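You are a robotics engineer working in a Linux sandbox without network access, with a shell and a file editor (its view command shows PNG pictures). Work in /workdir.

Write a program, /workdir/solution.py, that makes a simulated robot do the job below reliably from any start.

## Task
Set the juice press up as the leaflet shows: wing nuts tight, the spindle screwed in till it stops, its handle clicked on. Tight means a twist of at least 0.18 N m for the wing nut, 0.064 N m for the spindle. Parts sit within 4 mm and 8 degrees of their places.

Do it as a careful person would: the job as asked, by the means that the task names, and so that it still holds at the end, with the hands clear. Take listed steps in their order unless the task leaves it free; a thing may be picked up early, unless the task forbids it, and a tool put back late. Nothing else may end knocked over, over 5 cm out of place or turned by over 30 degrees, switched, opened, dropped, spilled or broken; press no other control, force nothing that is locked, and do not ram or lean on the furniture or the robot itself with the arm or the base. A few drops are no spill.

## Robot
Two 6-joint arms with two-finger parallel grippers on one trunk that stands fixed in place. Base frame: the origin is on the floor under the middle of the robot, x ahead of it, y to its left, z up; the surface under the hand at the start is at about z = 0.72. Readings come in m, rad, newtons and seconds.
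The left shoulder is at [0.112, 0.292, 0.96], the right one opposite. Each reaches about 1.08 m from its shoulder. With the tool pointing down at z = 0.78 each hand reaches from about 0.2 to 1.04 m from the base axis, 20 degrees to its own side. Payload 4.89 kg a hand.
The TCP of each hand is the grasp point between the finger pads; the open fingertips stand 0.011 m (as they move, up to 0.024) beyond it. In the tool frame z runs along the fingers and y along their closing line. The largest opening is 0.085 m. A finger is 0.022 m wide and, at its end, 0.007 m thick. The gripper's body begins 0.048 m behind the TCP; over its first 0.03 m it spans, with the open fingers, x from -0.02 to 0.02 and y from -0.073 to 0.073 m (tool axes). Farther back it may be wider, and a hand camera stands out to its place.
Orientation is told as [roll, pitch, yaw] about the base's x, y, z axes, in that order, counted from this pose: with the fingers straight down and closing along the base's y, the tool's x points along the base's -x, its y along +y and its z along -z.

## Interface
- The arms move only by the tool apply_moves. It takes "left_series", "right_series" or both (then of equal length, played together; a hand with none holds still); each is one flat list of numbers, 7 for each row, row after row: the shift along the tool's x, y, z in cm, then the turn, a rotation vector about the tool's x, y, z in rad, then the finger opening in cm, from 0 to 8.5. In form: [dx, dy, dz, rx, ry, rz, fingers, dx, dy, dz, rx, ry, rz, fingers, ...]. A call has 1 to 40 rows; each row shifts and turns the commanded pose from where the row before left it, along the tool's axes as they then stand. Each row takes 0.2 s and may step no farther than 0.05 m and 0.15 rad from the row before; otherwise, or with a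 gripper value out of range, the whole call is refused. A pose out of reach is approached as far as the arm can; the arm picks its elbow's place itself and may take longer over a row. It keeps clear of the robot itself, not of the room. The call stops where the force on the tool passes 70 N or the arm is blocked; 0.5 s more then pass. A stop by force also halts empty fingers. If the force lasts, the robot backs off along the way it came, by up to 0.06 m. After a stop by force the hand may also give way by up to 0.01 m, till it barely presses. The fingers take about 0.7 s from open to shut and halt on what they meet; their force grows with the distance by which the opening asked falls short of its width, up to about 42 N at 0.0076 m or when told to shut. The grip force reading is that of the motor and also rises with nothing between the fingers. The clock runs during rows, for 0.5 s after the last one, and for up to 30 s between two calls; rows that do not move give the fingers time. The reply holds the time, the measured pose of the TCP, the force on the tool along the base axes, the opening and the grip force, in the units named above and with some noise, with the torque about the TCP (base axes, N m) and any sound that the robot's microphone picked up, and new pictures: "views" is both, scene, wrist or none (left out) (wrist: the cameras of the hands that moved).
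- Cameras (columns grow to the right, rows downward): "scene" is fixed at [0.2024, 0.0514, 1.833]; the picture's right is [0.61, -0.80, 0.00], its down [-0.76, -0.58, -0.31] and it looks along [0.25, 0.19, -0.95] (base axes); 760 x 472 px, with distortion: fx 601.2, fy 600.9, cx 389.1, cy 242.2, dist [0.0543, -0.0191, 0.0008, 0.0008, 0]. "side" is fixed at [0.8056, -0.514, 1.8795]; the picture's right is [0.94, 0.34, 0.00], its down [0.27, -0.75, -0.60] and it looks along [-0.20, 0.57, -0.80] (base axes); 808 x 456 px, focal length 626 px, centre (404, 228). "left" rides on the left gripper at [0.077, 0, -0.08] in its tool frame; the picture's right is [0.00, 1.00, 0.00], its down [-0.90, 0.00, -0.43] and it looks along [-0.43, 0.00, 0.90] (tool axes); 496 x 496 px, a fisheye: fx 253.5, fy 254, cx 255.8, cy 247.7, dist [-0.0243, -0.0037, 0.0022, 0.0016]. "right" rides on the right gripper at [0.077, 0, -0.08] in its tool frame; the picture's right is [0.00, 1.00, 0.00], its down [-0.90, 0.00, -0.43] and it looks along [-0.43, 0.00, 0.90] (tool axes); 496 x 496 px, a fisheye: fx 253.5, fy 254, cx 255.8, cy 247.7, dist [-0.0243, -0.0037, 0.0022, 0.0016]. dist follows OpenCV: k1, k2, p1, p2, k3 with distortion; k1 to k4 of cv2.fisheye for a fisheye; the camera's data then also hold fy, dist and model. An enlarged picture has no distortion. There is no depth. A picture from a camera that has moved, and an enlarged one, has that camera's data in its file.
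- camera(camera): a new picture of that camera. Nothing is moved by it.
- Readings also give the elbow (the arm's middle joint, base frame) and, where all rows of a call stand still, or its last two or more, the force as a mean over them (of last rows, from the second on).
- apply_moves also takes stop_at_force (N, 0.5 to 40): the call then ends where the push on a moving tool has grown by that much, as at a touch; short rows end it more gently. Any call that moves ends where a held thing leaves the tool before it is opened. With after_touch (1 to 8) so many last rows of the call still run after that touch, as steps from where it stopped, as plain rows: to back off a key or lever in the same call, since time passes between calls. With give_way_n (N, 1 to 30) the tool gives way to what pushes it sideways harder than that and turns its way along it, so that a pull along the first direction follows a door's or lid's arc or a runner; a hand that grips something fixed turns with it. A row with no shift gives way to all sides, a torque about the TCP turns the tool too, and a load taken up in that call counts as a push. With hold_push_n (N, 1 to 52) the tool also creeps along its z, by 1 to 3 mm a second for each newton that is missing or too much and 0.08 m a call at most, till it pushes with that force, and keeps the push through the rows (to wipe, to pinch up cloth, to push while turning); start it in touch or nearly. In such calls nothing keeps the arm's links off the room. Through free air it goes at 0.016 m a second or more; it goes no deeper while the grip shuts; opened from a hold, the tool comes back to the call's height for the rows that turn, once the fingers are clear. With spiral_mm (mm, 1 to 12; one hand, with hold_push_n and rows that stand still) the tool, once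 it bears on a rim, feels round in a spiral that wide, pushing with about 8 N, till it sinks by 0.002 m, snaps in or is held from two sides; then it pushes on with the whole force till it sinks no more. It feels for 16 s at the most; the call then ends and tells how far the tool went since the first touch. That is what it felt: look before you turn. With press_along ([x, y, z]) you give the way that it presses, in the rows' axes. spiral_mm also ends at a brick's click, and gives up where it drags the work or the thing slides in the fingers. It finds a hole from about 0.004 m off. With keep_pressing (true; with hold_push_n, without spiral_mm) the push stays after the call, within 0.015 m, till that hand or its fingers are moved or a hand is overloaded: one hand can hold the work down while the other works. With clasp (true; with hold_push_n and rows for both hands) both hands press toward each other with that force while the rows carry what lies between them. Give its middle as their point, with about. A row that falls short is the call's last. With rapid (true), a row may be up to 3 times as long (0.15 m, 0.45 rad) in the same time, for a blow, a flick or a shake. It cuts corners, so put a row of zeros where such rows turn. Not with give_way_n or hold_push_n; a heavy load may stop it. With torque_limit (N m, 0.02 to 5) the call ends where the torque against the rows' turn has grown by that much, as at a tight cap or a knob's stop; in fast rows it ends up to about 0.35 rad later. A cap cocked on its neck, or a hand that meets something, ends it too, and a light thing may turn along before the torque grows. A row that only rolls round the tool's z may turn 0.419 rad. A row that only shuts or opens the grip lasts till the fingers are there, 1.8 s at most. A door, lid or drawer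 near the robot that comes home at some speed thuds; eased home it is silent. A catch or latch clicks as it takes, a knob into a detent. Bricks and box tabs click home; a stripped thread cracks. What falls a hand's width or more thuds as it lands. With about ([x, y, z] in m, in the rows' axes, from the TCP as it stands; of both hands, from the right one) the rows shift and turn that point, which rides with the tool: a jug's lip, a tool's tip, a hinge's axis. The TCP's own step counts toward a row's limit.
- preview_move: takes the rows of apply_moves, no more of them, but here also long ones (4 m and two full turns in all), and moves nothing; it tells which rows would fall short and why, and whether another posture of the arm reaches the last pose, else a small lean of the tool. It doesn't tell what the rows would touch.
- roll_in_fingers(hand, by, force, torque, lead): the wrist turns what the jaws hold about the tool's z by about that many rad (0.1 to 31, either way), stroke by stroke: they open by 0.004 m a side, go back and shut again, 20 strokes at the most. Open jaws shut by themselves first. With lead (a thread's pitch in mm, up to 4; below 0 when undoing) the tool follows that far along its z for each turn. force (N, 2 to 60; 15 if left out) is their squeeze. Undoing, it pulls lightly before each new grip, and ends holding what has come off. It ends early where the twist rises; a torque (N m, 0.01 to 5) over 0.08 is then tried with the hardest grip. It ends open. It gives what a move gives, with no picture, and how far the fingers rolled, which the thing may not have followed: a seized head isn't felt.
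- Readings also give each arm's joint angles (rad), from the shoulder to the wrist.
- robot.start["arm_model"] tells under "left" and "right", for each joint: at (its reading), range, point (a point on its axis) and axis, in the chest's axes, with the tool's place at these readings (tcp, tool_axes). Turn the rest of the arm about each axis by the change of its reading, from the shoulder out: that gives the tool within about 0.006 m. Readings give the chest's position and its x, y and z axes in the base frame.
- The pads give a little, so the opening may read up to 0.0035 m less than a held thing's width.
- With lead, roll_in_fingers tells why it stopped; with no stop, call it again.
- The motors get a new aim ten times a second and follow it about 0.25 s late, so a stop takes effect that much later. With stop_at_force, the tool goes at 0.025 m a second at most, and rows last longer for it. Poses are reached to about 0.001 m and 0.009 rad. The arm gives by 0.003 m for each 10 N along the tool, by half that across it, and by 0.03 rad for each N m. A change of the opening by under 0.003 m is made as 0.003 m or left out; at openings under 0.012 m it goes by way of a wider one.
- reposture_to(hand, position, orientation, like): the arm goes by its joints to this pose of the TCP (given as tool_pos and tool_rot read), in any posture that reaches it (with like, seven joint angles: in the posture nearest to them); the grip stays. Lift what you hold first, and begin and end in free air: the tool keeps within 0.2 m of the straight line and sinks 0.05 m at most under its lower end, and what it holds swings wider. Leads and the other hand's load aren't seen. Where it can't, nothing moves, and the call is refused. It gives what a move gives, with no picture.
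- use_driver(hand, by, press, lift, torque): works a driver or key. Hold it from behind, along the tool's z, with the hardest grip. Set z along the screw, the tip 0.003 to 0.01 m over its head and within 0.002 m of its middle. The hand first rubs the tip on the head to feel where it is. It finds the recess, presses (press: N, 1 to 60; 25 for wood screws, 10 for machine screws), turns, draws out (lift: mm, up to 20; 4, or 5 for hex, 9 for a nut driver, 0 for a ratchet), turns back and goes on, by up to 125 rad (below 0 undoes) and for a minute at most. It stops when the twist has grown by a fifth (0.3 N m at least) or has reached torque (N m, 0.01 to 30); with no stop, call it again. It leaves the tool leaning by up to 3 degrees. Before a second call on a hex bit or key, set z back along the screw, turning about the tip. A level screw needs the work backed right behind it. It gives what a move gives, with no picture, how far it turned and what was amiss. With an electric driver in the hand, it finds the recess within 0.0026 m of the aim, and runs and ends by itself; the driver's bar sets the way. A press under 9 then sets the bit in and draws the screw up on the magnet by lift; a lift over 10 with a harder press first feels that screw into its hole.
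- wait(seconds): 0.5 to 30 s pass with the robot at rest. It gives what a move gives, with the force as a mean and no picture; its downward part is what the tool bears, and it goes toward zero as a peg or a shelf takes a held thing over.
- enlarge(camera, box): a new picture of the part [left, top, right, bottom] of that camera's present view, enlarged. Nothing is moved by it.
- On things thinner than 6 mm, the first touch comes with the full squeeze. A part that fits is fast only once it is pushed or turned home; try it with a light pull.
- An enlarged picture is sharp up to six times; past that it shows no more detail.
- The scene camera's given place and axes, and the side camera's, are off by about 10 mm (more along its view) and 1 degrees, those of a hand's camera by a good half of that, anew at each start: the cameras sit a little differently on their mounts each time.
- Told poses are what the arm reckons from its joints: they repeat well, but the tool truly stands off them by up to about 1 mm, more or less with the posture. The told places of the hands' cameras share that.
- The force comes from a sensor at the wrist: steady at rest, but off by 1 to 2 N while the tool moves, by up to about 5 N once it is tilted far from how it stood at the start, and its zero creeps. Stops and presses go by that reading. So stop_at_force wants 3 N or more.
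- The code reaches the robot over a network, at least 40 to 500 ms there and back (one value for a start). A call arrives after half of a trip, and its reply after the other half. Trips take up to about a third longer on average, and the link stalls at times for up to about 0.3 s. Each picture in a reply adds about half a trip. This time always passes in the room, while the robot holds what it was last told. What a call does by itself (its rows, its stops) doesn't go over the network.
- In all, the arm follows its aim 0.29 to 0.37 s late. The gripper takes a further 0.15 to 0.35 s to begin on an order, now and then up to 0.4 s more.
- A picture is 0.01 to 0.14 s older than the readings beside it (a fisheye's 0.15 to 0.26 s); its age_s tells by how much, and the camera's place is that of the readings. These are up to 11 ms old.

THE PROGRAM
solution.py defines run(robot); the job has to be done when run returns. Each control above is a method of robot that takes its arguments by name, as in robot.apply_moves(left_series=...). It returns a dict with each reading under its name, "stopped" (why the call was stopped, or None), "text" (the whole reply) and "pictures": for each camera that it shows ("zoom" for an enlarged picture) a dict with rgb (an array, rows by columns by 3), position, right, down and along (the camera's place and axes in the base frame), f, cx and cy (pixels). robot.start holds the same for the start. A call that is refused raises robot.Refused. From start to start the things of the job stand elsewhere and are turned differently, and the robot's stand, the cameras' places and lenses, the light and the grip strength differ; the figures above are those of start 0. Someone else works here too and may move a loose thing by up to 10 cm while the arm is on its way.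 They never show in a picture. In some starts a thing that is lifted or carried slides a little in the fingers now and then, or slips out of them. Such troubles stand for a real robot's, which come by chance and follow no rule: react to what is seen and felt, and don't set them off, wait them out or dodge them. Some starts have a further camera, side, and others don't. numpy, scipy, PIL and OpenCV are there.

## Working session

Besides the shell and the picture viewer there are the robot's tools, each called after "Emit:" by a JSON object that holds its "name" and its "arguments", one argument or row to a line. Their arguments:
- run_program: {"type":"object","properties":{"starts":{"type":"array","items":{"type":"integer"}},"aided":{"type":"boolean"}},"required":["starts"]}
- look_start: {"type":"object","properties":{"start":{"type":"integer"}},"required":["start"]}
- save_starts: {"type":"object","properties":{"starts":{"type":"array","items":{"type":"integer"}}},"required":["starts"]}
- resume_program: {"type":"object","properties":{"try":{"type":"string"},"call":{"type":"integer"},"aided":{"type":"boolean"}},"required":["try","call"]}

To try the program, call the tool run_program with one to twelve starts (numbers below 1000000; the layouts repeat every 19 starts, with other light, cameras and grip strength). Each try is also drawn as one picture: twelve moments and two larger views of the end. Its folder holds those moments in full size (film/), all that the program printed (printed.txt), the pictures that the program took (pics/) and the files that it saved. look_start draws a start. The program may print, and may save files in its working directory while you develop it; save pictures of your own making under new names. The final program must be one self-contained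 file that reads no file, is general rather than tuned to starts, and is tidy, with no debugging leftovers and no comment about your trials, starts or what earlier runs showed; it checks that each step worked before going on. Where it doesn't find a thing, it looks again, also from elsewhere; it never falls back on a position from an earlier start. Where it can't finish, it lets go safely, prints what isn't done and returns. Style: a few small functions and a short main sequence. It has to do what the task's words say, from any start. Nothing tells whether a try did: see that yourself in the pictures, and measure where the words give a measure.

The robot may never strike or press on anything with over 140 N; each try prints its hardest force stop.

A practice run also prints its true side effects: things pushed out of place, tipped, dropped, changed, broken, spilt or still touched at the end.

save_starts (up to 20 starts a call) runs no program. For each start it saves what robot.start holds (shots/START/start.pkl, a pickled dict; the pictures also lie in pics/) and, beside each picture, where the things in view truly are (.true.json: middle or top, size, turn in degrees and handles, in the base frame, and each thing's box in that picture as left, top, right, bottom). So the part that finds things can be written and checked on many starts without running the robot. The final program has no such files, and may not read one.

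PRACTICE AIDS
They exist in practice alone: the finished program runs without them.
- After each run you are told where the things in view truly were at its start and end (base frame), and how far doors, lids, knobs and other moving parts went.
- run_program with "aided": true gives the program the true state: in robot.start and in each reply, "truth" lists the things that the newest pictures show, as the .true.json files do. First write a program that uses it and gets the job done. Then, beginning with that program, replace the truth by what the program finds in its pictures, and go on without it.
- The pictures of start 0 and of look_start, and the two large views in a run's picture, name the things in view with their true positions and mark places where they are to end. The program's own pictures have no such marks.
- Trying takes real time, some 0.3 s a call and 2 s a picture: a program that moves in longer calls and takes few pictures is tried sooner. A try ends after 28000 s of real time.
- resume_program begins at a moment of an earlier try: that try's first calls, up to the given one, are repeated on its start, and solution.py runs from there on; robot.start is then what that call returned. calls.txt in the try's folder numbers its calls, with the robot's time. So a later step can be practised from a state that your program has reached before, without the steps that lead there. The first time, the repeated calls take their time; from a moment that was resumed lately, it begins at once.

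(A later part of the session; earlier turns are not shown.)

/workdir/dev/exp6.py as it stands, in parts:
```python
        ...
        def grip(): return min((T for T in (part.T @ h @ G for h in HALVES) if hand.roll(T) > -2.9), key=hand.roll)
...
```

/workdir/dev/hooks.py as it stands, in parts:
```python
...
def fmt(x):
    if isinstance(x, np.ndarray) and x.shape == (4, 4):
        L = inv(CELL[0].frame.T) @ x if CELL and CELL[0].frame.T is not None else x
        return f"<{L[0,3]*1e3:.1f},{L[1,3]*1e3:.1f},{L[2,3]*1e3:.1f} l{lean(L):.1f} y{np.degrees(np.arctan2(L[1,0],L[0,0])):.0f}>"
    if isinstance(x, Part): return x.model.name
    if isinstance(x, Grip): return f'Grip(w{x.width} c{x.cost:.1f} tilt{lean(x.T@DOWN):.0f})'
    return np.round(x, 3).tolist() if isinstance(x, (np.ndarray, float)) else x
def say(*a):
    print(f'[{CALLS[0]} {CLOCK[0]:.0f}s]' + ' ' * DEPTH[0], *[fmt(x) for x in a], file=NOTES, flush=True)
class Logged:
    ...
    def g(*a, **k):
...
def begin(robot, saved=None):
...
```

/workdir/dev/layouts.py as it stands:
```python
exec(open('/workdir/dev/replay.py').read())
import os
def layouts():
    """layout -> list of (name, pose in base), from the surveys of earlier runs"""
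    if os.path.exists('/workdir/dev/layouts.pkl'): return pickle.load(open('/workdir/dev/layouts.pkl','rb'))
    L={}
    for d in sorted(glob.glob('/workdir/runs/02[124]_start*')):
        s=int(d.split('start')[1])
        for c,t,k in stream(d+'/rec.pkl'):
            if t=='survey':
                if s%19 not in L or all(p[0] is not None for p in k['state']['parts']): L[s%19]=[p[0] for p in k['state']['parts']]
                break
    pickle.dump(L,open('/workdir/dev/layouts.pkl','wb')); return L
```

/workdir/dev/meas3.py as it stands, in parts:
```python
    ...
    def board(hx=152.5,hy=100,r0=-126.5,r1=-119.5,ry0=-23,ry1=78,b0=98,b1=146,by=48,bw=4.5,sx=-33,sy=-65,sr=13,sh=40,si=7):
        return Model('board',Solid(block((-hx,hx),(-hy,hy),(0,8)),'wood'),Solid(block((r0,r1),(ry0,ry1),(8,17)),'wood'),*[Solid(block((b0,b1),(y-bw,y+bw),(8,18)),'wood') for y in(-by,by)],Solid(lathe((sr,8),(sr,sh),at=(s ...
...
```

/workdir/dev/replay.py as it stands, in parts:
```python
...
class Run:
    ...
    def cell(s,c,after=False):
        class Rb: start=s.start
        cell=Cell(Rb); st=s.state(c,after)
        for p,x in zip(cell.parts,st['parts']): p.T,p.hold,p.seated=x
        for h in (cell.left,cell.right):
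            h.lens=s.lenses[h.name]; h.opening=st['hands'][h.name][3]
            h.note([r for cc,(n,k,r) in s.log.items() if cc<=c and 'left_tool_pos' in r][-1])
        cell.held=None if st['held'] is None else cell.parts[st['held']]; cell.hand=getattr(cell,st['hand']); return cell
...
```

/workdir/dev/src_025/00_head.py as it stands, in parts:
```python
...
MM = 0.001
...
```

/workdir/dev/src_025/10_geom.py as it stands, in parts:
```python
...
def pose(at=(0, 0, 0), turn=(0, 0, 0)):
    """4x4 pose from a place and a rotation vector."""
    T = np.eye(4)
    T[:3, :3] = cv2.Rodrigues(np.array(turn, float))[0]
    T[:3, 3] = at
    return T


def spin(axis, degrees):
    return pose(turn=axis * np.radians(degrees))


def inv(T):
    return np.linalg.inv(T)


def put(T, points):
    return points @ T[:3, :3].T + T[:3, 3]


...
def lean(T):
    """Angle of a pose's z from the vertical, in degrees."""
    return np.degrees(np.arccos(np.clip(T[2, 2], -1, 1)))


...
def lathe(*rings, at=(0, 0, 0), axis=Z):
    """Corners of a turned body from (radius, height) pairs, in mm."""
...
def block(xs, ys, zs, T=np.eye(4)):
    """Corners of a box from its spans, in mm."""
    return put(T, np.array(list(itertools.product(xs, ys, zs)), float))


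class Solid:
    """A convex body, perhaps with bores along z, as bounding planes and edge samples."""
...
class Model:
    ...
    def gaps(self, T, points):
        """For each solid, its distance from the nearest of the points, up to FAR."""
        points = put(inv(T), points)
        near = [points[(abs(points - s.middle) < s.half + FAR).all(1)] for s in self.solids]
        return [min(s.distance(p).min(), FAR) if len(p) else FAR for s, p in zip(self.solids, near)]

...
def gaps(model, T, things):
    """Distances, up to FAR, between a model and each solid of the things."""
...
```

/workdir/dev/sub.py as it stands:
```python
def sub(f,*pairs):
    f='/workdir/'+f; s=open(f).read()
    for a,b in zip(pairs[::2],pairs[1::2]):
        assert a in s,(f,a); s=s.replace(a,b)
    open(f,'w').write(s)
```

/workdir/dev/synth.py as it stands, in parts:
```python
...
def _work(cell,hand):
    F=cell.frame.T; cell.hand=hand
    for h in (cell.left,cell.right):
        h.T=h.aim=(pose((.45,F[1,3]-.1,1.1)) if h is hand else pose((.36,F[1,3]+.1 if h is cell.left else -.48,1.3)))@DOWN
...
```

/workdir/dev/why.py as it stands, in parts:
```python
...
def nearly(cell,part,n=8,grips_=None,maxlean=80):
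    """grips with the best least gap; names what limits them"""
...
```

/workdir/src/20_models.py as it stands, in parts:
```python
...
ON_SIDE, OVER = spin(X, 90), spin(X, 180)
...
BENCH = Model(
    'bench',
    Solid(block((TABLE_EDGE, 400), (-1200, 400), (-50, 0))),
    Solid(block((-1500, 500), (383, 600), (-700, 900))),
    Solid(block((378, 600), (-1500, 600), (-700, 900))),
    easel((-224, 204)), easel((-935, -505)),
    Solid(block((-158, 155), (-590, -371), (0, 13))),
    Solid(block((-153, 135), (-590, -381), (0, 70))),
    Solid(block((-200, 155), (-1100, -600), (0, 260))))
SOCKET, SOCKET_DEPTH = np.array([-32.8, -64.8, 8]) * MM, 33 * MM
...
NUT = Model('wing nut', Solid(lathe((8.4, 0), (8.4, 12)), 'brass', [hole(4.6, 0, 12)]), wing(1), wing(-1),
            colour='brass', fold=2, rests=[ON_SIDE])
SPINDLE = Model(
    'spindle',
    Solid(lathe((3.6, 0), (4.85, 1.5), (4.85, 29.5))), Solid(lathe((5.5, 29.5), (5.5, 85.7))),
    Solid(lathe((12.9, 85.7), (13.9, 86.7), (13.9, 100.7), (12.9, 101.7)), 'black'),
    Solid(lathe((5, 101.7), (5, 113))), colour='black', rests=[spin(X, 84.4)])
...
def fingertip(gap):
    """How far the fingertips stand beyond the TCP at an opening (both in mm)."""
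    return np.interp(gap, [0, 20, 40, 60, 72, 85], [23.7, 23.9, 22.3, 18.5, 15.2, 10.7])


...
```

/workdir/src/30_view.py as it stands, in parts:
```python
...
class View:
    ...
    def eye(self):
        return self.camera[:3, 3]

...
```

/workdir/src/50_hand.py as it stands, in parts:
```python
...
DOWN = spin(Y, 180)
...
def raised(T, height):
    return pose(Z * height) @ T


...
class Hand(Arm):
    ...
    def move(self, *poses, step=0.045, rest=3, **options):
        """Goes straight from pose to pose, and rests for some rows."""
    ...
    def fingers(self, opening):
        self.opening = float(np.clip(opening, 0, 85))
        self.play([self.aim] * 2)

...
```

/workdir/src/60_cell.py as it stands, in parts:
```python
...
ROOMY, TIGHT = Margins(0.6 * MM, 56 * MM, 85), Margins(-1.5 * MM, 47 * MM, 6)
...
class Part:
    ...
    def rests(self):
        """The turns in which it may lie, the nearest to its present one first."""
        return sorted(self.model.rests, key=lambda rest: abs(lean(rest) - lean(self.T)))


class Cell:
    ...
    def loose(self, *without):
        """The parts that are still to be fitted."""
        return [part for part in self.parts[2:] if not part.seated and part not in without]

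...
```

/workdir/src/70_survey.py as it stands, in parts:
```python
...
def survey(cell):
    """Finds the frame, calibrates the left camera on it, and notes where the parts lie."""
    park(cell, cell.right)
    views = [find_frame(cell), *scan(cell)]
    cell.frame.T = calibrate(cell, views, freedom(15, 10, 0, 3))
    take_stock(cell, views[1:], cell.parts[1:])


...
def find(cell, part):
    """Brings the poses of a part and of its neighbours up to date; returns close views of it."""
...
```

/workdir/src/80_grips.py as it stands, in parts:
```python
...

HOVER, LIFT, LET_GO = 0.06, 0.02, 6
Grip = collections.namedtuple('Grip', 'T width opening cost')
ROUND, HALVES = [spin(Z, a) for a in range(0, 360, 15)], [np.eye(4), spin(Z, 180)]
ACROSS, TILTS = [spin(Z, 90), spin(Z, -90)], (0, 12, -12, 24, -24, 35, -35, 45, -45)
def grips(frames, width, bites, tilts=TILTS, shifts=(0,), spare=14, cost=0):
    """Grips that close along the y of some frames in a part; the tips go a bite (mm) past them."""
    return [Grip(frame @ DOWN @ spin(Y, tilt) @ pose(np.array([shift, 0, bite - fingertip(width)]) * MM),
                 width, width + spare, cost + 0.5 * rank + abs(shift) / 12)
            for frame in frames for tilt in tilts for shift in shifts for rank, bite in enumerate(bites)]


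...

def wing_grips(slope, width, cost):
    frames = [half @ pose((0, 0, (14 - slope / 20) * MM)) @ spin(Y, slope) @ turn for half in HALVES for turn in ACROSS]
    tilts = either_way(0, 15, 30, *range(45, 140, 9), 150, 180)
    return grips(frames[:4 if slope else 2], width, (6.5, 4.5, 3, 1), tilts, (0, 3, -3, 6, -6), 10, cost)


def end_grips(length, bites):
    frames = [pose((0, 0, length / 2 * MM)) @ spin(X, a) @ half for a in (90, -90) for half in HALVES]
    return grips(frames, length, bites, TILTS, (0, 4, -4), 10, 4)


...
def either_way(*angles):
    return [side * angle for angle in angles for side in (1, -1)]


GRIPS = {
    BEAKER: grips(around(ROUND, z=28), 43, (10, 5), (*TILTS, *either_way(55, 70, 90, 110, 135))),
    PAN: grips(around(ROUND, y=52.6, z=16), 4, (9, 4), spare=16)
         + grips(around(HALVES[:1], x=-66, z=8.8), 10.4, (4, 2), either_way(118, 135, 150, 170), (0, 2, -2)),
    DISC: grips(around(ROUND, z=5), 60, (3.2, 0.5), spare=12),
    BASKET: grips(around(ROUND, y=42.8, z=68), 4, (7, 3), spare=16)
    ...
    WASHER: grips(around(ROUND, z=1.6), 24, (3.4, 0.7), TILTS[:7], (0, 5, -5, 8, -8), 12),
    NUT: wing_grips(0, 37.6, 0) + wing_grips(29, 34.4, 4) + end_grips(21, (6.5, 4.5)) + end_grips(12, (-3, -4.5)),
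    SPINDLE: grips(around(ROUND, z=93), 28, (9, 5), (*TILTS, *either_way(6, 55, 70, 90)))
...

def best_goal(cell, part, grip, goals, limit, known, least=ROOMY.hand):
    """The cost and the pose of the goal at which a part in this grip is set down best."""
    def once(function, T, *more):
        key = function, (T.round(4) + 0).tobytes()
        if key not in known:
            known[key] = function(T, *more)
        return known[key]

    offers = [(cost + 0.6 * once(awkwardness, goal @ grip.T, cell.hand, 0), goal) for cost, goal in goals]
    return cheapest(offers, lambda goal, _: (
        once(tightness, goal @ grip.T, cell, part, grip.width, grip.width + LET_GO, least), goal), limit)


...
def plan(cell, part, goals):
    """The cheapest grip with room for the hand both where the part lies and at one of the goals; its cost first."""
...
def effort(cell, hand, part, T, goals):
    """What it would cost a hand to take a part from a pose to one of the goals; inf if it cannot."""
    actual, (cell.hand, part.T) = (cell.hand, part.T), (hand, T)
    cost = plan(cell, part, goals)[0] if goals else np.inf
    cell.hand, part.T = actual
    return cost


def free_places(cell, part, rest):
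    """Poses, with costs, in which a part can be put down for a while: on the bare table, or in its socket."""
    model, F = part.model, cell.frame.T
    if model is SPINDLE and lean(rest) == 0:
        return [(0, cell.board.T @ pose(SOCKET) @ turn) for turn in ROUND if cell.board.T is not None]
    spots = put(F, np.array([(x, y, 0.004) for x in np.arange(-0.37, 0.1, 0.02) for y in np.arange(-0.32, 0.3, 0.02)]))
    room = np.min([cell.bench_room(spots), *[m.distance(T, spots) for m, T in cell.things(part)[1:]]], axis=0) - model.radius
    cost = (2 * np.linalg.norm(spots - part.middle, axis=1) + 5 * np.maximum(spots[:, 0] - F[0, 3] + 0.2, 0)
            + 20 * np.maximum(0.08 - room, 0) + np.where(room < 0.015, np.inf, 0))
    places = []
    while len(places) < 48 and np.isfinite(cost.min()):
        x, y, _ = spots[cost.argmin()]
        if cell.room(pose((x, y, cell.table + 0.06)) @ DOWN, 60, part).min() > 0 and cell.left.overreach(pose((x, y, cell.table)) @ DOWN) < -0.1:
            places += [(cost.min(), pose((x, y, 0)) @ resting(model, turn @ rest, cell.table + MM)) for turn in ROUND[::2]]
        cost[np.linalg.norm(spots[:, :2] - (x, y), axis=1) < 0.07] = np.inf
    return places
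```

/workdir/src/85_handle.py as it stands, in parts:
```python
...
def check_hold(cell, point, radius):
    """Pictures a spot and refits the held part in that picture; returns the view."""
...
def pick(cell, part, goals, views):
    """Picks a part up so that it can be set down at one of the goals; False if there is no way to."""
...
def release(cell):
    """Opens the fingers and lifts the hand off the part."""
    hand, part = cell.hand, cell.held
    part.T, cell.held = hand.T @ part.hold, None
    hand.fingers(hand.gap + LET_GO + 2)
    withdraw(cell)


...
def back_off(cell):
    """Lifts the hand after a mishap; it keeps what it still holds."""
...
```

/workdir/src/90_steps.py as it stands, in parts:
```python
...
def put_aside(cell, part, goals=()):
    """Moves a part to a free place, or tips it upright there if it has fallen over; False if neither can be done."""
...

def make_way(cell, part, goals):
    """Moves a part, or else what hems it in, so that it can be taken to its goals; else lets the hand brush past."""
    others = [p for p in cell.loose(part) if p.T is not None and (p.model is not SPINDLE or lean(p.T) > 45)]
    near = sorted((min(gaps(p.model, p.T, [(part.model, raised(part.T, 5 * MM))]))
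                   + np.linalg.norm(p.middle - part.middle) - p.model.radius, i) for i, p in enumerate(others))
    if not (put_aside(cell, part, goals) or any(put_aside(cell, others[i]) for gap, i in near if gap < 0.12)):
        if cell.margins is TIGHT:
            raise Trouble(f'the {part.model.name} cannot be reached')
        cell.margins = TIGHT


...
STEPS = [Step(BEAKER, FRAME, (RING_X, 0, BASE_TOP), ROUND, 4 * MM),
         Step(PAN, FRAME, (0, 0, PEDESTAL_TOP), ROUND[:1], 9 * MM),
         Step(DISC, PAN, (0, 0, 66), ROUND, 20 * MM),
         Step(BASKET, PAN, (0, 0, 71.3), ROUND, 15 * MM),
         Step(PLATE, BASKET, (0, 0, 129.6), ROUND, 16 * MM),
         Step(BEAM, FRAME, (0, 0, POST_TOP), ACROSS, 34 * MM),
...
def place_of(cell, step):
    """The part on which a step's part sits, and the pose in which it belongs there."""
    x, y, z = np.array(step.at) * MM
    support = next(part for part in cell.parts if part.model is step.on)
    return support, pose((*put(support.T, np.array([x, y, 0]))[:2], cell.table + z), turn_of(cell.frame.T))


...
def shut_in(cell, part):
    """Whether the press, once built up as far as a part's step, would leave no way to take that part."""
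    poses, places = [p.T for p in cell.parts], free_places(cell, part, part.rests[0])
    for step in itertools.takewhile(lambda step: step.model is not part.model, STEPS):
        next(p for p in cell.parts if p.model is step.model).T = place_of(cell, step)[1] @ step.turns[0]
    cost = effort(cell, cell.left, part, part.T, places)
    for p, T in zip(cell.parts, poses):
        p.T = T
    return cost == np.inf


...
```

View /workdir/pics/m.png

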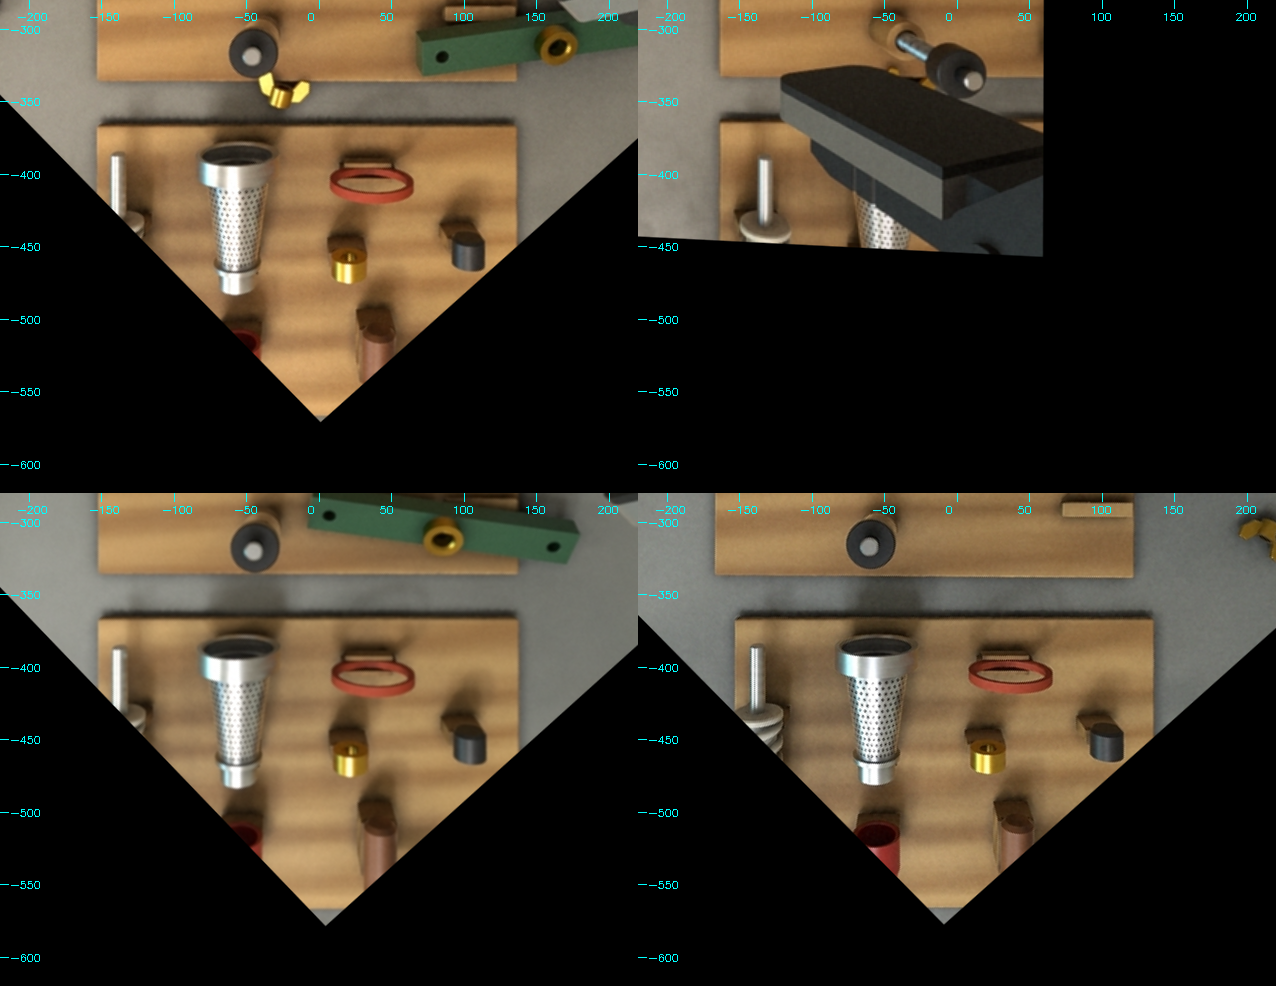

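```bash
cd /workdir; export OMP_NUM_THREADS=1 OPENBLAS_NUM_THREADS=1; cat > /tmp/e.py <<'EOF'
exec(open('/workdir/dev/sub.py').read())
sub('src/20_models.py', "    Solid(block((-153, 135), (-590, -381), (0, 70))),\n",
"""    Solid(block((-153, 135), (-590, -394), (0, 70))),
    Solid(lathe((28, -470), (28, -380), at=(-56, 0, 40), axis=Y)),
    Solid(block((-143, -131), (-400, -380), (0, 46))),
""")
EOF
python /tmp/e.py; python dev/build.py; cat > /tmp/c.py <<'EOF'
import sys; sys.argv=sys.argv[:1]
exec(open('/workdir/dev/synth.py').read())
print(BENCH.solids[-3].corners.min(0),BENCH.solids[-3].corners.max(0))
for name,c in [('026_start75',484),('026_start75',514),('025_start56',435)]:
  for mg in (ROOMY,TIGHT):
    R=Run(name); cell=R.cell(c,True); part=cell.parts[10] if abs(put(inv(R.F),cell.parts[10].middle)[1]+.355)<.03 else cell.parts[11]
    cell.margins=mg; print(R.fmt(part.T))
    G=[g_._replace(opening=min(g_.opening,g_.width+mg.spare)) for g_ in GRIPS[NUT] if g_.width==12]
    print(*nearly(cell,part,4,G),sep='\n')
EOF
python /tmp/c.py
```

```text
1728 lines
[-0.08 -0.47  0.01] [-0.03 -0.38  0.07]
<-28.4,-355.5,8.8 l83.8 y165>
w12 c4.8 lean44/90 bench>h5@4:-9.6 bench#7@4:-9.5 bench#7@0:-7.2
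w12 c4.8 lean44/90 bench>h4@4:-9.6 bench#7@4:-9.5 bench#7@0:-7.2
w12 c4.5 lean6/90 bench>h4@4:-9.9 bench#7@0:-9.6 bench>h4@0:-9.0
w12 c4.5 lean6/90 bench>h5@4:-9.9 bench#7@0:-9.6 bench>h5@0:-9.0
<-28.4,-355.5,8.8 l83.8 y165>
w12 c4.8 lean44/90 bench#7@4:-8.5 bench>h5@4:-8.1 bench#7@0:-7.2
w12 c4.8 lean44/90 bench#7@4:-8.5 bench>h4@4:-8.1 bench#7@0:-7.2
w12 c4.3 lean44/90 bench>h5@4:-8.7 bench#7@4:-8.7 bench>h5@0:-7.8
w12 c4.3 lean44/90 bench>h4@4:-8.7 bench#7@4:-8.7 bench>h4@0:-7.8
<-19.0,-355.8,8.9 l90.6 y-160>
w12 c4.3 lean35/90 board#0@0:-0.9 self:0.0 board>h1@0:0.6
w12 c4.3 lean35/90 board#0@0:-0.9 self:0.0 board>h0@0:0.6
w12 c4.8 lean35/90 self:-0.9 board#0@0:0.4 board>h0@0:0.6
w12 c4.8 lean35/90 self:-0.9 board#0@0:0.4 board>h1@0:0.6
<-19.0,-355.8,8.9 l90.6 y-160>
w12 c4.3 lean35/90 board#0@0:-0.9 self:-0.8 board>h1@0:0.6
w12 c4.3 lean35/90 board#0@0:-0.9 self:-0.8 board>h0@0:0.6
w12 c4.5 lean25/90 self:-1.4 spindle#2@40:-1.2 spindle>h4@40:-0.7
w12 c4.5 lean25/90 self:-1.4 spindle#2@40:-1.2 spindle>h5@40:-0.7
<-20.8,-355.3,8.5 l83.6 y-166>
w12 c4.8 lean33/90 bench>h4@4:-4.4 bench>h4@0:-3.6 bench#6@0:-2.4
w12 c4.5 lean33/90 bench>h4@4:-4.4 bench>h4@0:-3.3 bench#6@4:-3.1
w12 c4.8 lean33/90 bench>h5@4:-4.4 bench>h5@0:-3.6 bench#6@0:-2.4
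w12 c4.5 lean33/90 bench>h5@4:-4.4 bench>h5@0:-3.3 bench#6@4:-3.1
<-20.8,-355.3,8.5 l83.6 y-166>
w12 c4.5 lean33/90 bench>h4@0:-3.3 bench>h4@4:-3.2 bench#6@4:-1.4
w12 c4.5 lean33/90 bench>h5@0:-3.3 bench>h5@4:-3.2 bench#6@4:-1.4
w12 c4.8 lean33/90 bench>h4@4:-3.3 bench>h4@0:-3.3 bench#6@4:-2.4
w12 c4.8 lean33/90 bench>h5@4:-3.3 bench>h5@0:-3.3 bench#6@4:-2.4
```

```bash
cd /workdir; export OMP_NUM_THREADS=1 OPENBLAS_NUM_THREADS=1; cat > /tmp/c.py <<'EOF'
import sys; sys.argv=sys.argv[:1]
exec(open('/workdir/dev/synth.py').read())
for name,c in [('026_start75',484),('026_start75',514),('025_start56',435)]:
    R=Run(name); cell=R.cell(c,True); part=cell.parts[10] if abs(put(inv(R.F),cell.parts[10].middle)[1]+.355)<.03 else cell.parts[11]
    print(R.fmt(part.T))
    for rock in (0,10,-10,20,-20):
      out=[]
      for shift in (0,4,-4,8,-8):
        frames=[pose((0,0,6*MM))@spin(X,a+rock)@half for a in (90,-90) for half in HALVES]
        G=grips(frames,12,(-3,-4.5),(*TILTS,55,-55),(shift,),8+abs(rock)/5)
        r=nearly(cell,part,1,G)[0]; out.append((float(r.split()[3].split(':')[1]),shift,r))
      print('  ',rock,*max(out)[1:])
EOF
python /tmp/c.py
```

```text
<-28.4,-355.5,8.8 l83.8 y165>
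   0 -4 w12 c0.8 lean54/90 bench>h5@4:-6.5 bench#7@4:-6.1 bench>h5@0:-4.4
   10 8 w12 c1.2 lean14/80 spindle#2@0:-2.1 spindle#2@4:-1.3 spindle>h6@0:-0.9
   -10 4 w12 c0.8 lean55/96 bench#6@0:-12.4 bench>h4@0:-12.1 board#0@0:-3.8
   20 8 w12 c1.2 lean29/72 board#0@0:0.8 board>h3@20:2.1 board#4@20:2.4
   -20 8 w12 c0.7 lean28/110 bench#7@0:-21.0 bench>h4@0:-19.9 self:1.3
<-19.0,-355.8,8.9 l90.6 y-160>
   0 8 w12 c1.2 lean45/90 self:0.9 board#0@0:1.7 board>h1@0:3.7
   10 8 w12 c1.2 lean46/84 board#0@0:-0.6 self:0.2 spindle#2@60:0.3
   -10 8 w12 c1.2 lean46/96 bench>h4@4:-1.3 bench#6@4:-1.0 bench>h4@0:-0.2
   20 8 w12 c1.2 lean48/79 spindle#1@60:-3.1 board#0@0:-2.8 board#4@20:-2.6
   -20 4 w12 c0.3 lean39/104 bench>h4@0:-13.9 bench#6@0:-9.6 self:1.1
<-20.8,-355.3,8.5 l83.6 y-166>
   0 8 w12 c1.2 lean33/90 bench>h5@4:-3.8 bench>h5@0:-3.6 board#0@0:-3.1
   10 8 w12 c1.2 lean43/83 self:1.7 board#0@0:2.2 spindle>h3@60:3.5
   -10 4 w12 c0.8 lean19/100 bench>h5@0:-12.9 bench#6@0:-11.9 self:1.2
   20 8 w12 c1.2 lean44/76 spindle#1@60:-1.2 self:-0.3 board#0@0:-0.1
   -20 8 w12 c0.7 lean28/110 bench#6@0:-21.2 bench>h5@0:-16.5 self:1.3
```

```bash
cd /workdir; export OMP_NUM_THREADS=1 OPENBLAS_NUM_THREADS=1; cat > /tmp/e.py <<'EOF'
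exec(open('/workdir/dev/sub.py').read())
sub('src/80_grips.py', '''def wing_grips(slope, width, cost):
    frames = [half @ pose((0, 0, (14 - slope / 20) * MM)) @ spin(Y, slope) @ turn for half in HALVES for turn in ACROSS]
    tilts = either_way(0, 15, 30, *range(45, 140, 9), 150, 180)
    return grips(frames[:4 if slope else 2], width, (6.5, 4.5, 3, 1), tilts, (0, 3, -3, 6, -6), 10, cost)
''', '''def wing_grips(z, slope, cost):
    """Grips across both wings of the nut, at a height (mm) and askew by some degrees."""
    frame = pose(z * MM * Z) @ spin(Y, slope)
    x, _, aside = put(inv(frame), np.vstack([NUT.corners, NUT.edges[:, :3]])).T
    x = x[abs(aside) < 11 * MM]
    frames = [half @ frame @ pose(X * (x.min() + x.max()) / 2) @ turn for half in HALVES for turn in ACROSS]
    tilts = (0, 15, 30, *range(45, 140, 9), 150, 180) if z > 10 else range(72, 110, 9)
    shifts = (0, *either_way(3, 6)) if z > 10 else (0,)
    return grips(frames[:4 if slope else 2], np.ptp(x) / MM, (6.5, 4.5, 3, 1), either_way(*tilts), shifts, 10, cost)
''', "cost + 0.5 * rank + abs(shift) / 12)", "cost + 0.5 * rank ** 2 + abs(shift) / 12)",
"NUT: wing_grips(0, 37.6, 0) + wing_grips(29, 34.4, 4) + end_grips(21, (6.5, 4.5)) + end_grips(12, (-3, -4.5)),",
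"""NUT: wing_grips(14, 0, 0) + wing_grips(12.5, 29, 4) + end_grips(21, (6.5, 4.5)) + end_grips(12, (-3, -4.5))
         + [grip for z in (5, 3, 1) for slope in (0, 10, 20) for grip in wing_grips(z, slope, 4 - z / 3)],""",
"return grips(frames, length, bites, TILTS, (0, 4, -4), 10, 4)", "return grips(frames, length, bites, TILTS, (0, *either_way(4, 8)), 10, 4)")
EOF
python /tmp/e.py; python dev/build.py; cat > /tmp/c.py <<'EOF'
import sys; sys.argv=sys.argv[:1]
exec(open('/workdir/dev/synth.py').read())
print(len(GRIPS[NUT]),sorted({round(float(x.width),1) for x in GRIPS[NUT]}))
for name,c in [('026_start75',484),('026_start75',514),('025_start56',435)]:
    R=Run(name); cell=R.cell(c,True); part=cell.parts[10] if abs(put(inv(R.F),cell.parts[10].middle)[1]+.355)<.03 else cell.parts[11]
    print(R.fmt(part.T)); t=time.time()
    for hand in (cell.left,cell.right):
      _work(cell,hand); c,gr=plan(cell,part,free_places(cell,part,ON_SIDE))
      print(hand.name,round(c,1),gr and (round(gr.width,1),round(gr.cost,1),R.fmt(part.T@gr.T@pose(Z*fingertip(gr.width)*MM)@DOWN),nearly(cell,part,1,[gr])),round(time.time()-t))
EOF
python /tmp/c.py
```

```text
1734 lines
5760 [12.0, 21.0, 32.6, 34.1, 34.2, 34.4, 34.5, 35.0, 35.3, 35.9, 36.5, 37.6]
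<-28.4,-355.5,8.8 l83.8 y165>
left 6.4 (np.float64(37.6), 4.5, '<-24.6,-341.9,9.3 l15.2 y-106>', ['w37.6 c4.5 lean15/99 board#0@0:0.6 board>h0@0:0.8 bench>h5@0:3.0']) 4
right inf None 9
<-19.0,-355.8,8.9 l90.6 y-160>
left inf None 6
right inf None 11
<-20.8,-355.3,8.5 l83.6 y-166>
left 10.5 (np.float64(34.5), 8.5, '<-25.3,-342.6,9.0 l15.7 y-105>', ['w34.52062896255152 c8.5 lean16/98 board>h0@0:1.1 board#0@0:1.2 bench#6@0:3.1']) 6
right inf None 11
```

```bash
cd /workdir; export OMP_NUM_THREADS=1 OPENBLAS_NUM_THREADS=1; cat > /tmp/c.py <<'EOF'
import sys; sys.argv=sys.argv[:1]
exec(open('/workdir/dev/synth.py').read())
for name,c in [('026_start75',484),('026_start75',514),('025_start56',435)]:
    R=Run(name); cell=R.cell(c,True); part=cell.parts[10] if abs(put(inv(R.F),cell.parts[10].middle)[1]+.355)<.03 else cell.parts[11]
    print(R.fmt(part.T),R.fmt(cell.board.T)); t=time.time()
    for z in (5,3,1,-1):
      for slope in (0,10,20):
        G=[x._replace(width=round(x.width,1)) for x in wing_grips(z,slope,0) if x.cost<1]
        print('  ',z,slope,*nearly(cell,part,1,G))
EOF
python /tmp/c.py
```

```text
<-28.4,-355.5,8.8 l83.8 y165> <-7.7,-240.5,0.0 l0.0 y0>
   5 0 w37.6 c0.5 lean6/90 board#0@0:-1.8 board>h1@0:-1.8 spindle#2@4:0.8
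   5 10 w36.5 c0.5 lean6/90 bench#6@4:-1.8 board#0@0:-1.8 bench#6@0:-1.7
   5 20 w35.0 c0.5 lean6/90 spindle>h9@0:-3.8 spindle#3@0:-3.5 board#0@0:-1.8
   3 0 w35.9 c0.5 lean6/90 board>h1@0:-2.1 board#0@0:-1.7 bench#5@4:-0.0
   3 10 w35.3 c0.5 lean6/90 board#0@0:-1.1 board>h0@0:-0.6 spindle>h8@4:0.1
   3 20 w34.4 c0.5 lean6/90 spindle#3@0:-2.6 spindle>h9@0:-1.9 board#0@0:-1.3
   1 0 w32.6 c0.5 lean6/90 board>h1@0:-2.0 board#0@0:-1.8 bench#5@4:-1.5
   1 10 w34.2 c0.5 lean6/90 bench>h4@0:0.3 spindle>h8@0:0.7 spindle>h8@4:0.7
   1 20 w34.1 c0.5 lean6/90 bench>h5@0:-2.8 bench>h5@4:-2.2 bench#7@0:-1.6
   -1 0 w32.6 c0.0 lean6/90 bench#5@4:-3.2 bench#5@0:-2.5 bench>h1@0:-1.6
   -1 10 w33.1 c0.0 lean6/90 bench>h5@0:-1.5 spindle#3@0:-1.0 spindle#3@4:-1.0
   -1 20 w33.8 c0.5 lean6/90 bench>h5@0:-4.6 bench>h5@4:-4.0 bench#7@0:-2.9
<-19.0,-355.8,8.9 l90.6 y-160> <-7.7,-240.5,0.0 l0.0 y0>
   5 0 w37.6 c0.5 lean10/90 bench>h4@4:-7.6 bench>h4@0:-7.5 bench#7@0:-6.0
   5 10 w36.5 c0.5 lean10/90 spindle>h9@0:-9.7 spindle>h9@4:-6.1 board#0@0:-0.6
   5 20 w35.0 c0.5 lean15/98 bench>h4@0:-4.9 bench>h4@4:-4.1 bench#7@0:-3.7
   3 0 w35.9 c0.5 lean10/90 bench>h4@4:-9.1 bench>h4@0:-8.4 bench#7@0:-7.6
   3 10 w35.3 c0.5 lean10/90 spindle>h9@0:-9.1 spindle>h9@4:-6.0 bench>h5@0:-2.0
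   3 20 w34.4 c0.0 lean15/98 bench>h4@0:-6.8 bench>h4@4:-5.9 bench#7@0:-5.7
   1 0 w32.6 c0.5 lean10/90 bench>h4@0:-10.2 bench>h4@4:-10.1 bench#7@0:-9.0
   1 10 w34.2 c0.5 lean10/90 spindle>h9@0:-7.1 spindle>h9@4:-5.5 bench>h5@0:-4.0
   1 20 w34.1 c0.5 lean10/90 spindle>h9@0:-6.9 spindle>h9@4:-5.5 spindle#3@4:-2.5
   -1 0 w32.6 c0.5 lean14/81 spindle>h6@0:-10.0 spindle>h6@4:-9.3 spindle>h6@20:-7.3
   -1 10 w33.1 c0.5 lean10/90 bench>h5@0:-5.8 bench>h5@4:-5.5 spindle>h9@0:-5.3
   -1 20 w33.8 c0.5 lean10/90 spindle>h9@4:-5.2 spindle>h9@0:-5.1 spindle#3@4:-4.4
<-20.8,-355.3,8.5 l83.6 y-166> <-7.6,-240.3,-0.6 l0.0 y0>
   5 0 w37.6 c0.5 lean7/90 bench>h5@0:-6.0 bench>h5@4:-5.3 bench#7@0:-4.0
   5 10 w36.5 c0.0 lean7/90 spindle>h9@0:-3.7 spindle#3@0:-3.6 board#0@0:-2.9
   5 20 w35.0 c0.5 lean7/90 board>h0@0:-1.9 spindle>h8@0:-1.8 spindle#3@0:-1.8
   3 0 w35.9 c0.5 lean7/90 bench>h4@0:-7.8 bench>h4@4:-7.2 spindle>h8@0:-6.2
   3 10 w35.3 c0.5 lean7/90 spindle#3@0:-1.8 bench>h5@0:-1.8 spindle>h9@0:-1.8
   3 20 w34.4 c0.5 lean7/90 spindle>h8@0:-2.0 board#0@0:-1.8 spindle#3@4:-1.7
   1 0 w32.6 c0.5 lean7/90 bench>h4@0:-9.6 bench>h4@4:-9.0 bench#7@0:-7.3
   1 10 w34.2 c0.5 lean7/90 bench>h5@0:-3.7 bench>h5@4:-3.1 bench#7@0:-3.0
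   1 20 w34.1 c0.5 lean7/90 spindle>h8@0:-1.9 spindle>h8@4:-1.4 spindle#3@4:-1.0
   -1 0 w32.6 c0.5 lean7/90 bench>h4@0:-11.3 bench>h4@4:-10.9 bench#7@0:-9.0
   -1 10 w33.1 c0.5 lean7/90 bench>h5@0:-5.5 bench>h5@4:-4.9 bench#7@0:-4.0
   -1 20 w33.8 c0.5 lean7/90 spindle#3@0:-1.7 bench>h5@0:-0.9 spindle>h9@0:-0.4
```

```bash
cd /workdir; export OMP_NUM_THREADS=1 OPENBLAS_NUM_THREADS=1; cat > /tmp/c.py <<'EOF'
import sys; sys.argv=sys.argv[:1]
exec(open('/workdir/dev/synth.py').read())
for name,c in [('026_start75',484),('026_start75',514),('025_start56',435)]:
    R=Run(name); cell=R.cell(c,True); part=cell.parts[10] if abs(put(inv(R.F),cell.parts[10].middle)[1]+.355)<.03 else cell.parts[11]
    print(R.fmt(part.T),R.fmt(cell.board.T)); t=time.time(); cell.parts[8].T=None
    fam={f'w{z}/{s}':wing_grips(z,s,0) for z,s in [(14,0),(12.5,29),(12.5,15),(5,10),(3,10),(3,20),(1,10),(1,20)]}
    fam={k:[x._replace(width=round(x.width,1)) for x in v if x.cost<1.1] for k,v in fam.items()}
    for rock in (0,12,-12):
        frames=[pose((0,0,6*MM))@spin(X,a+rock)@half for a in (90,-90) for half in HALVES]
        fam[f'e{rock}']=grips(frames,12,(-3,-4.5),TILTS,(0,4,-4,8,-8),10)
    for k,G in fam.items(): print('  ',k,*nearly(cell,part,1,G))
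EOF
python /tmp/c.py
```

```text
<-28.4,-355.5,8.8 l83.8 y165> <-7.7,-240.5,0.0 l0.0 y0>
   w14/0 w37.6 c1.0 lean6/90 board>h1@0:-1.8 board#0@0:-1.7 bench#0@0:3.3
   w12.5/29 w34.5 c0.8 lean6/90 board#0@0:-1.6 board>h1@0:-1.1 bench>h4@0:-0.3
   w12.5/15 w36.3 c1.0 lean15/99 board>h0@0:-1.7 board#0@0:-1.2 board#0@4:3.3
   w5/10 w36.5 c0.5 lean6/90 bench#6@4:-1.8 board#0@0:-1.8 bench#6@0:-1.7
   w3/10 w35.3 c0.0 lean3/81 board#0@0:-0.5 board#0@4:-0.4 board>h1@0:-0.3
   w3/20 w34.4 c0.0 lean3/82 board>h1@0:-0.7 board#0@0:-0.6 board>h1@4:-0.4
   w1/10 w34.2 c0.5 lean3/81 board#0@4:1.3 board#0@0:1.5 board>h1@0:1.6
   w1/20 w34.1 c0.5 lean3/82 board>h1@0:1.1 board#0@0:1.2 board>h1@4:1.3
   e0 w12 c1.2 lean44/90 bench>h4@4:-9.1 bench#7@4:-8.4 bench>h4@0:-6.4
   e12 w12 c1.2 lean15/78 bench#7@0:1.6 bench>h5@0:1.7 self:2.0
   e-12 w12 c0.8 lean46/98 bench#6@0:-14.1 bench>h4@0:-13.9 board#0@0:-1.9
<-19.0,-355.8,8.9 l90.6 y-160> <-7.7,-240.5,0.0 l0.0 y0>
   w14/0 w37.6 c1.0 lean14/81 board#0@0:-1.1 bench#0@0:-1.0 board>h1@0:1.2
   w12.5/29 w34.5 c0.5 lean16/98 board#0@0:-3.5 board#0@4:-3.4 board>h1@0:-3.4
   w12.5/15 w36.3 c1.0 lean10/90 bench#0@0:-0.7 board#0@0:-0.6 board>h1@0:0.3
   w5/10 w36.5 c0.5 lean10/90 board#0@0:-0.6 bench#0@0:-0.6 bench>h5@0:-0.0
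   w3/10 w35.3 c0.5 lean13/81 bench#0@0:-1.8 board#0@0:-1.2 board>h1@0:-0.9
   w3/20 w34.4 c0.5 lean10/90 bench#0@0:-1.0 board>h1@0:1.4 board#0@0:1.4
   w1/10 w34.2 c0.5 lean13/81 bench#0@0:-1.9 bench#5@4:-0.7 board>h1@0:0.6
   w1/20 w34.1 c0.5 lean10/90 bench#0@0:-1.1 bench>h6@0:1.8 bench>h5@4:2.2
   e0 w12 c0.7 lean25/90 board#0@0:2.1 bench>h5@4:2.7 self:2.9
   e12 w12 c1.2 lean16/78 self:0.1 board#0@0:1.7 board>h1@0:2.7
   e-12 w12 c1.2 lean36/98 bench>h5@4:-4.6 self:-3.6 board#0@0:-3.5
<-20.8,-355.3,8.5 l83.6 y-166> <-7.6,-240.3,-0.6 l0.0 y0>
   w14/0 w37.6 c1.0 lean4/81 board#0@0:-1.2 board>h1@0:-0.6 board#0@4:2.8
   w12.5/29 w34.5 c1.0 lean16/98 board>h0@0:-1.8 board#0@0:-1.8 board>h0@4:2.2
   w12.5/15 w36.3 c1.0 lean16/99 board>h1@0:-1.6 board#0@0:-0.0 board#0@4:3.4
   w5/10 w36.5 c0.5 lean7/90 board#0@0:-1.2 board>h1@0:-0.9 bench>h4@0:0.2
   w3/10 w35.3 c0.0 lean3/81 board#0@0:-0.0 board>h1@0:0.1 board#0@4:0.3
   w3/20 w34.4 c0.5 lean2/82 board#0@0:-1.4 board>h1@0:-1.2 board#0@4:1.7
   w1/10 w34.2 c0.5 lean3/81 board>h1@0:1.8 board#0@0:1.9 board>h1@4:1.9
   w1/20 w34.1 c0.5 lean2/82 board#0@0:0.4 board>h1@0:0.7 board>h1@4:1.5
   e0 w12 c1.2 lean33/90 bench>h4@4:-4.4 self:-4.0 bench>h4@0:-3.6
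   e12 w12 c1.2 lean22/79 self:3.0 board#0@0:3.5 bench>h3@4:4.8
   e-12 w12 c0.8 lean21/102 bench>h4@0:-13.6 bench#6@0:-13.5 self:1.5
```

```bash
cd /workdir; export OMP_NUM_THREADS=1 OPENBLAS_NUM_THREADS=1; cat > /tmp/e.py <<'EOF'
exec(open('/workdir/dev/sub.py').read())
sub('src/80_grips.py', '''def end_grips(length, bites):
    frames = [pose((0, 0, length / 2 * MM)) @ spin(X, a) @ half for a in (90, -90) for half in HALVES]
    return grips(frames, length, bites, TILTS, (0, *either_way(4, 8)), 10, 4)''',
'''def end_grips(length, bites, askew=(0,)):
    """Grips along the axis of the nut, over some of its length (mm)."""
    frames = [pose(length / 2 * MM * Z) @ spin(X, a + b) @ half for a in (90, -90) for b in askew for half in HALVES]
    return grips(frames, length, bites, TILTS, (0, *either_way(4, 8)), 10, 4 + max(askew) / 12)''',
"for z in (5, 3, 1) for slope in (0, 10, 20) for grip in wing_grips(z, slope, 4 - z / 3)],", "for z in (3, 1) for slope in (10, 20) for grip in wing_grips(z, slope, 4)]\n         + end_grips(12, (-3, -4.5), (12, -12)),",
"""def best_goal(""", '''def loose_gap(part, width):
    """The opening (mm) with which the fingers come up past a part from a grip of some width."""
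    return max(width, SPINDLE_HEAD if part.model is SPINDLE else 0) + LET_GO


def best_goal(''',
"grip.width, grip.width + LET_GO, least)", "grip.width, loose_gap(part, grip.width), least)",
"HOVER, LIFT, LET_GO = 0.06, 0.02, 6", "HOVER, LIFT, LET_GO, SPINDLE_HEAD = 0.06, 0.02, 6, 28",
"""        return [(0, cell.board.T @ pose(SOCKET) @ turn) for turn in ROUND if cell.board.T is not None]""",
"""        vacant = cell.board.T is not None and (part is cell.held or lean(part.T) > 45)
        return [(0, cell.board.T @ pose(SOCKET) @ turn) for turn in ROUND if vacant]""")
sub('src/85_handle.py', "hand.fingers(hand.gap + LET_GO + 2)", "hand.fingers(loose_gap(part, hand.gap) + 2)")
sub('src/90_steps.py', '''def make_way(cell, part, goals):
    """Moves a part, or else what hems it in, so that it can be taken to its goals; else lets the hand brush past."""
    others = [p for p in cell.loose(part) if p.T is not None and (p.model is not SPINDLE or lean(p.T) > 45)]
    near = sorted((min(gaps(p.model, p.T, [(part.model, raised(part.T, 5 * MM))]))
                   + np.linalg.norm(p.middle - part.middle) - p.model.radius, i) for i, p in enumerate(others))
    if not (put_aside(cell, part, goals) or any(put_aside(cell, others[i]) for gap, i in near if gap < 0.12)):
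''', '''def movable(cell, part, supposed):
    """Whether a part could be taken if some others had supposed poses, with None for those that are gone."""
    actual, places = {other: other.T for other in supposed}, free_places(cell, part, part.rests[0])
    for other, T in supposed.items():
        other.T = T
    possible = any(effort(cell, hand, part, part.T, places) < np.inf for hand in (cell.left, cell.right))
    for other, T in actual.items():
        other.T = T
    return possible


def hemming(cell, part):
    """The loose parts that keep the hand from a part, the nearest first."""
    distance = {other: other.model.distance(other.T, np.array([part.middle]))[0] - part.model.radius
                for other in cell.loose(part) if other.T is not None}
    near = sorted((other for other in distance if distance[other] < 0.12), key=distance.get)
    if not movable(cell, part, dict.fromkeys(near)):
        return []
    return [other for other in near if movable(cell, part, {other: None})] or near


def make_way(cell, part, goals):
    """Moves a part, or else what hems it in, so that it can be taken to its goals; else narrows the margins."""
    if not (put_aside(cell, part, goals) or any(put_aside(cell, other) for other in hemming(cell, part))):
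''', '''    poses, places = [p.T for p in cell.parts], free_places(cell, part, part.rests[0])
    for step in itertools.takewhile(lambda step: step.model is not part.model, STEPS):
        next(p for p in cell.parts if p.model is step.model).T = place_of(cell, step)[1] @ step.turns[0]
    cost = effort(cell, cell.left, part, part.T, places)
    for p, T in zip(cell.parts, poses):
        p.T = T
    return cost == np.inf
''', '''    before = itertools.takewhile(lambda step: step.model is not part.model, STEPS)
    built = {step.model: cell.frame.T @ pose(np.array(step.at) * MM) @ step.turns[0] for step in before}
    return not movable(cell, part, {other: built[other.model] for other in cell.parts if other.model in built})
''')
EOF
python /tmp/e.py
cat > dev/gapnut.py <<'EOF'
# ======== test of grips on the nut in the gap
def run(robot):
    cell = begin(robot)
    try:
        survey(cell); cell.margins = TIGHT
        part = min(cell.parts[10:12], key=lambda p: p.T[1, 3]); find(cell, part); T0 = part.T; every = GRIPS[NUT]
        deep = lambda G: [g for g in G if g.cost < 2.6]
        fam = {'in-gap': deep([g for z in (3, 1) for s in (10, 20) for g in wing_grips(z, s, 0)]), 'end': end_grips(12, (-3, -4.5)) + end_grips(12, (-3, -4.5), (12, -12)), 'shallow': wing_grips(14, 0, 0)}
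        order = [['in-gap', 'end', 'shallow'], ['end', 'shallow', 'in-gap'], ['shallow', 'in-gap', 'end']][int(abs(robot.start['left_tool_pos'][0]) * 1e4) % 3]
        for name in order + ['spindle'] + order:
            try:
                if name == 'spindle':
                    say('RESULT spindle', put_aside(cell, cell.parts[8])); continue
                GRIPS[NUT] = fam[name]; part.tried = []; views = find(cell, part); was = part.T
                if not pick(cell, part, free_places(cell, part, ON_SIDE), views): say('RESULT', name, was, 'no grip'); continue
                start = cell.hand.aim; cell.hand.move(raised(start, .04)); cell.hand.move(start); check_hold(cell, part.middle, .04)
                say('RESULT', name, was, 'HELD'); cell.hand.move(raised(start, -.021), step=2.5 * MM, stop_at_force=4); release(cell)
            except Trouble as e:
                say('RESULT', name, was, 'FAILED', e)
                with contextlib.suppress(Trouble): back_off(cell)
                if cell.held: cell.hand.move(raised(cell.hand.aim, -.06), step=2.5 * MM, stop_at_force=4); release(cell)
        say('RESULT spindle back', shift(cell, cell.parts[8], free_places(cell, cell.parts[8], np.eye(4))))
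    except Exception:
        say(traceback.format_exc()); print('CRASH')
EOF
python dev/build.py dev/hooks.py dev/gapnut.py; python dev/lint.py | grep undefined
```

```text
1879 lines
```

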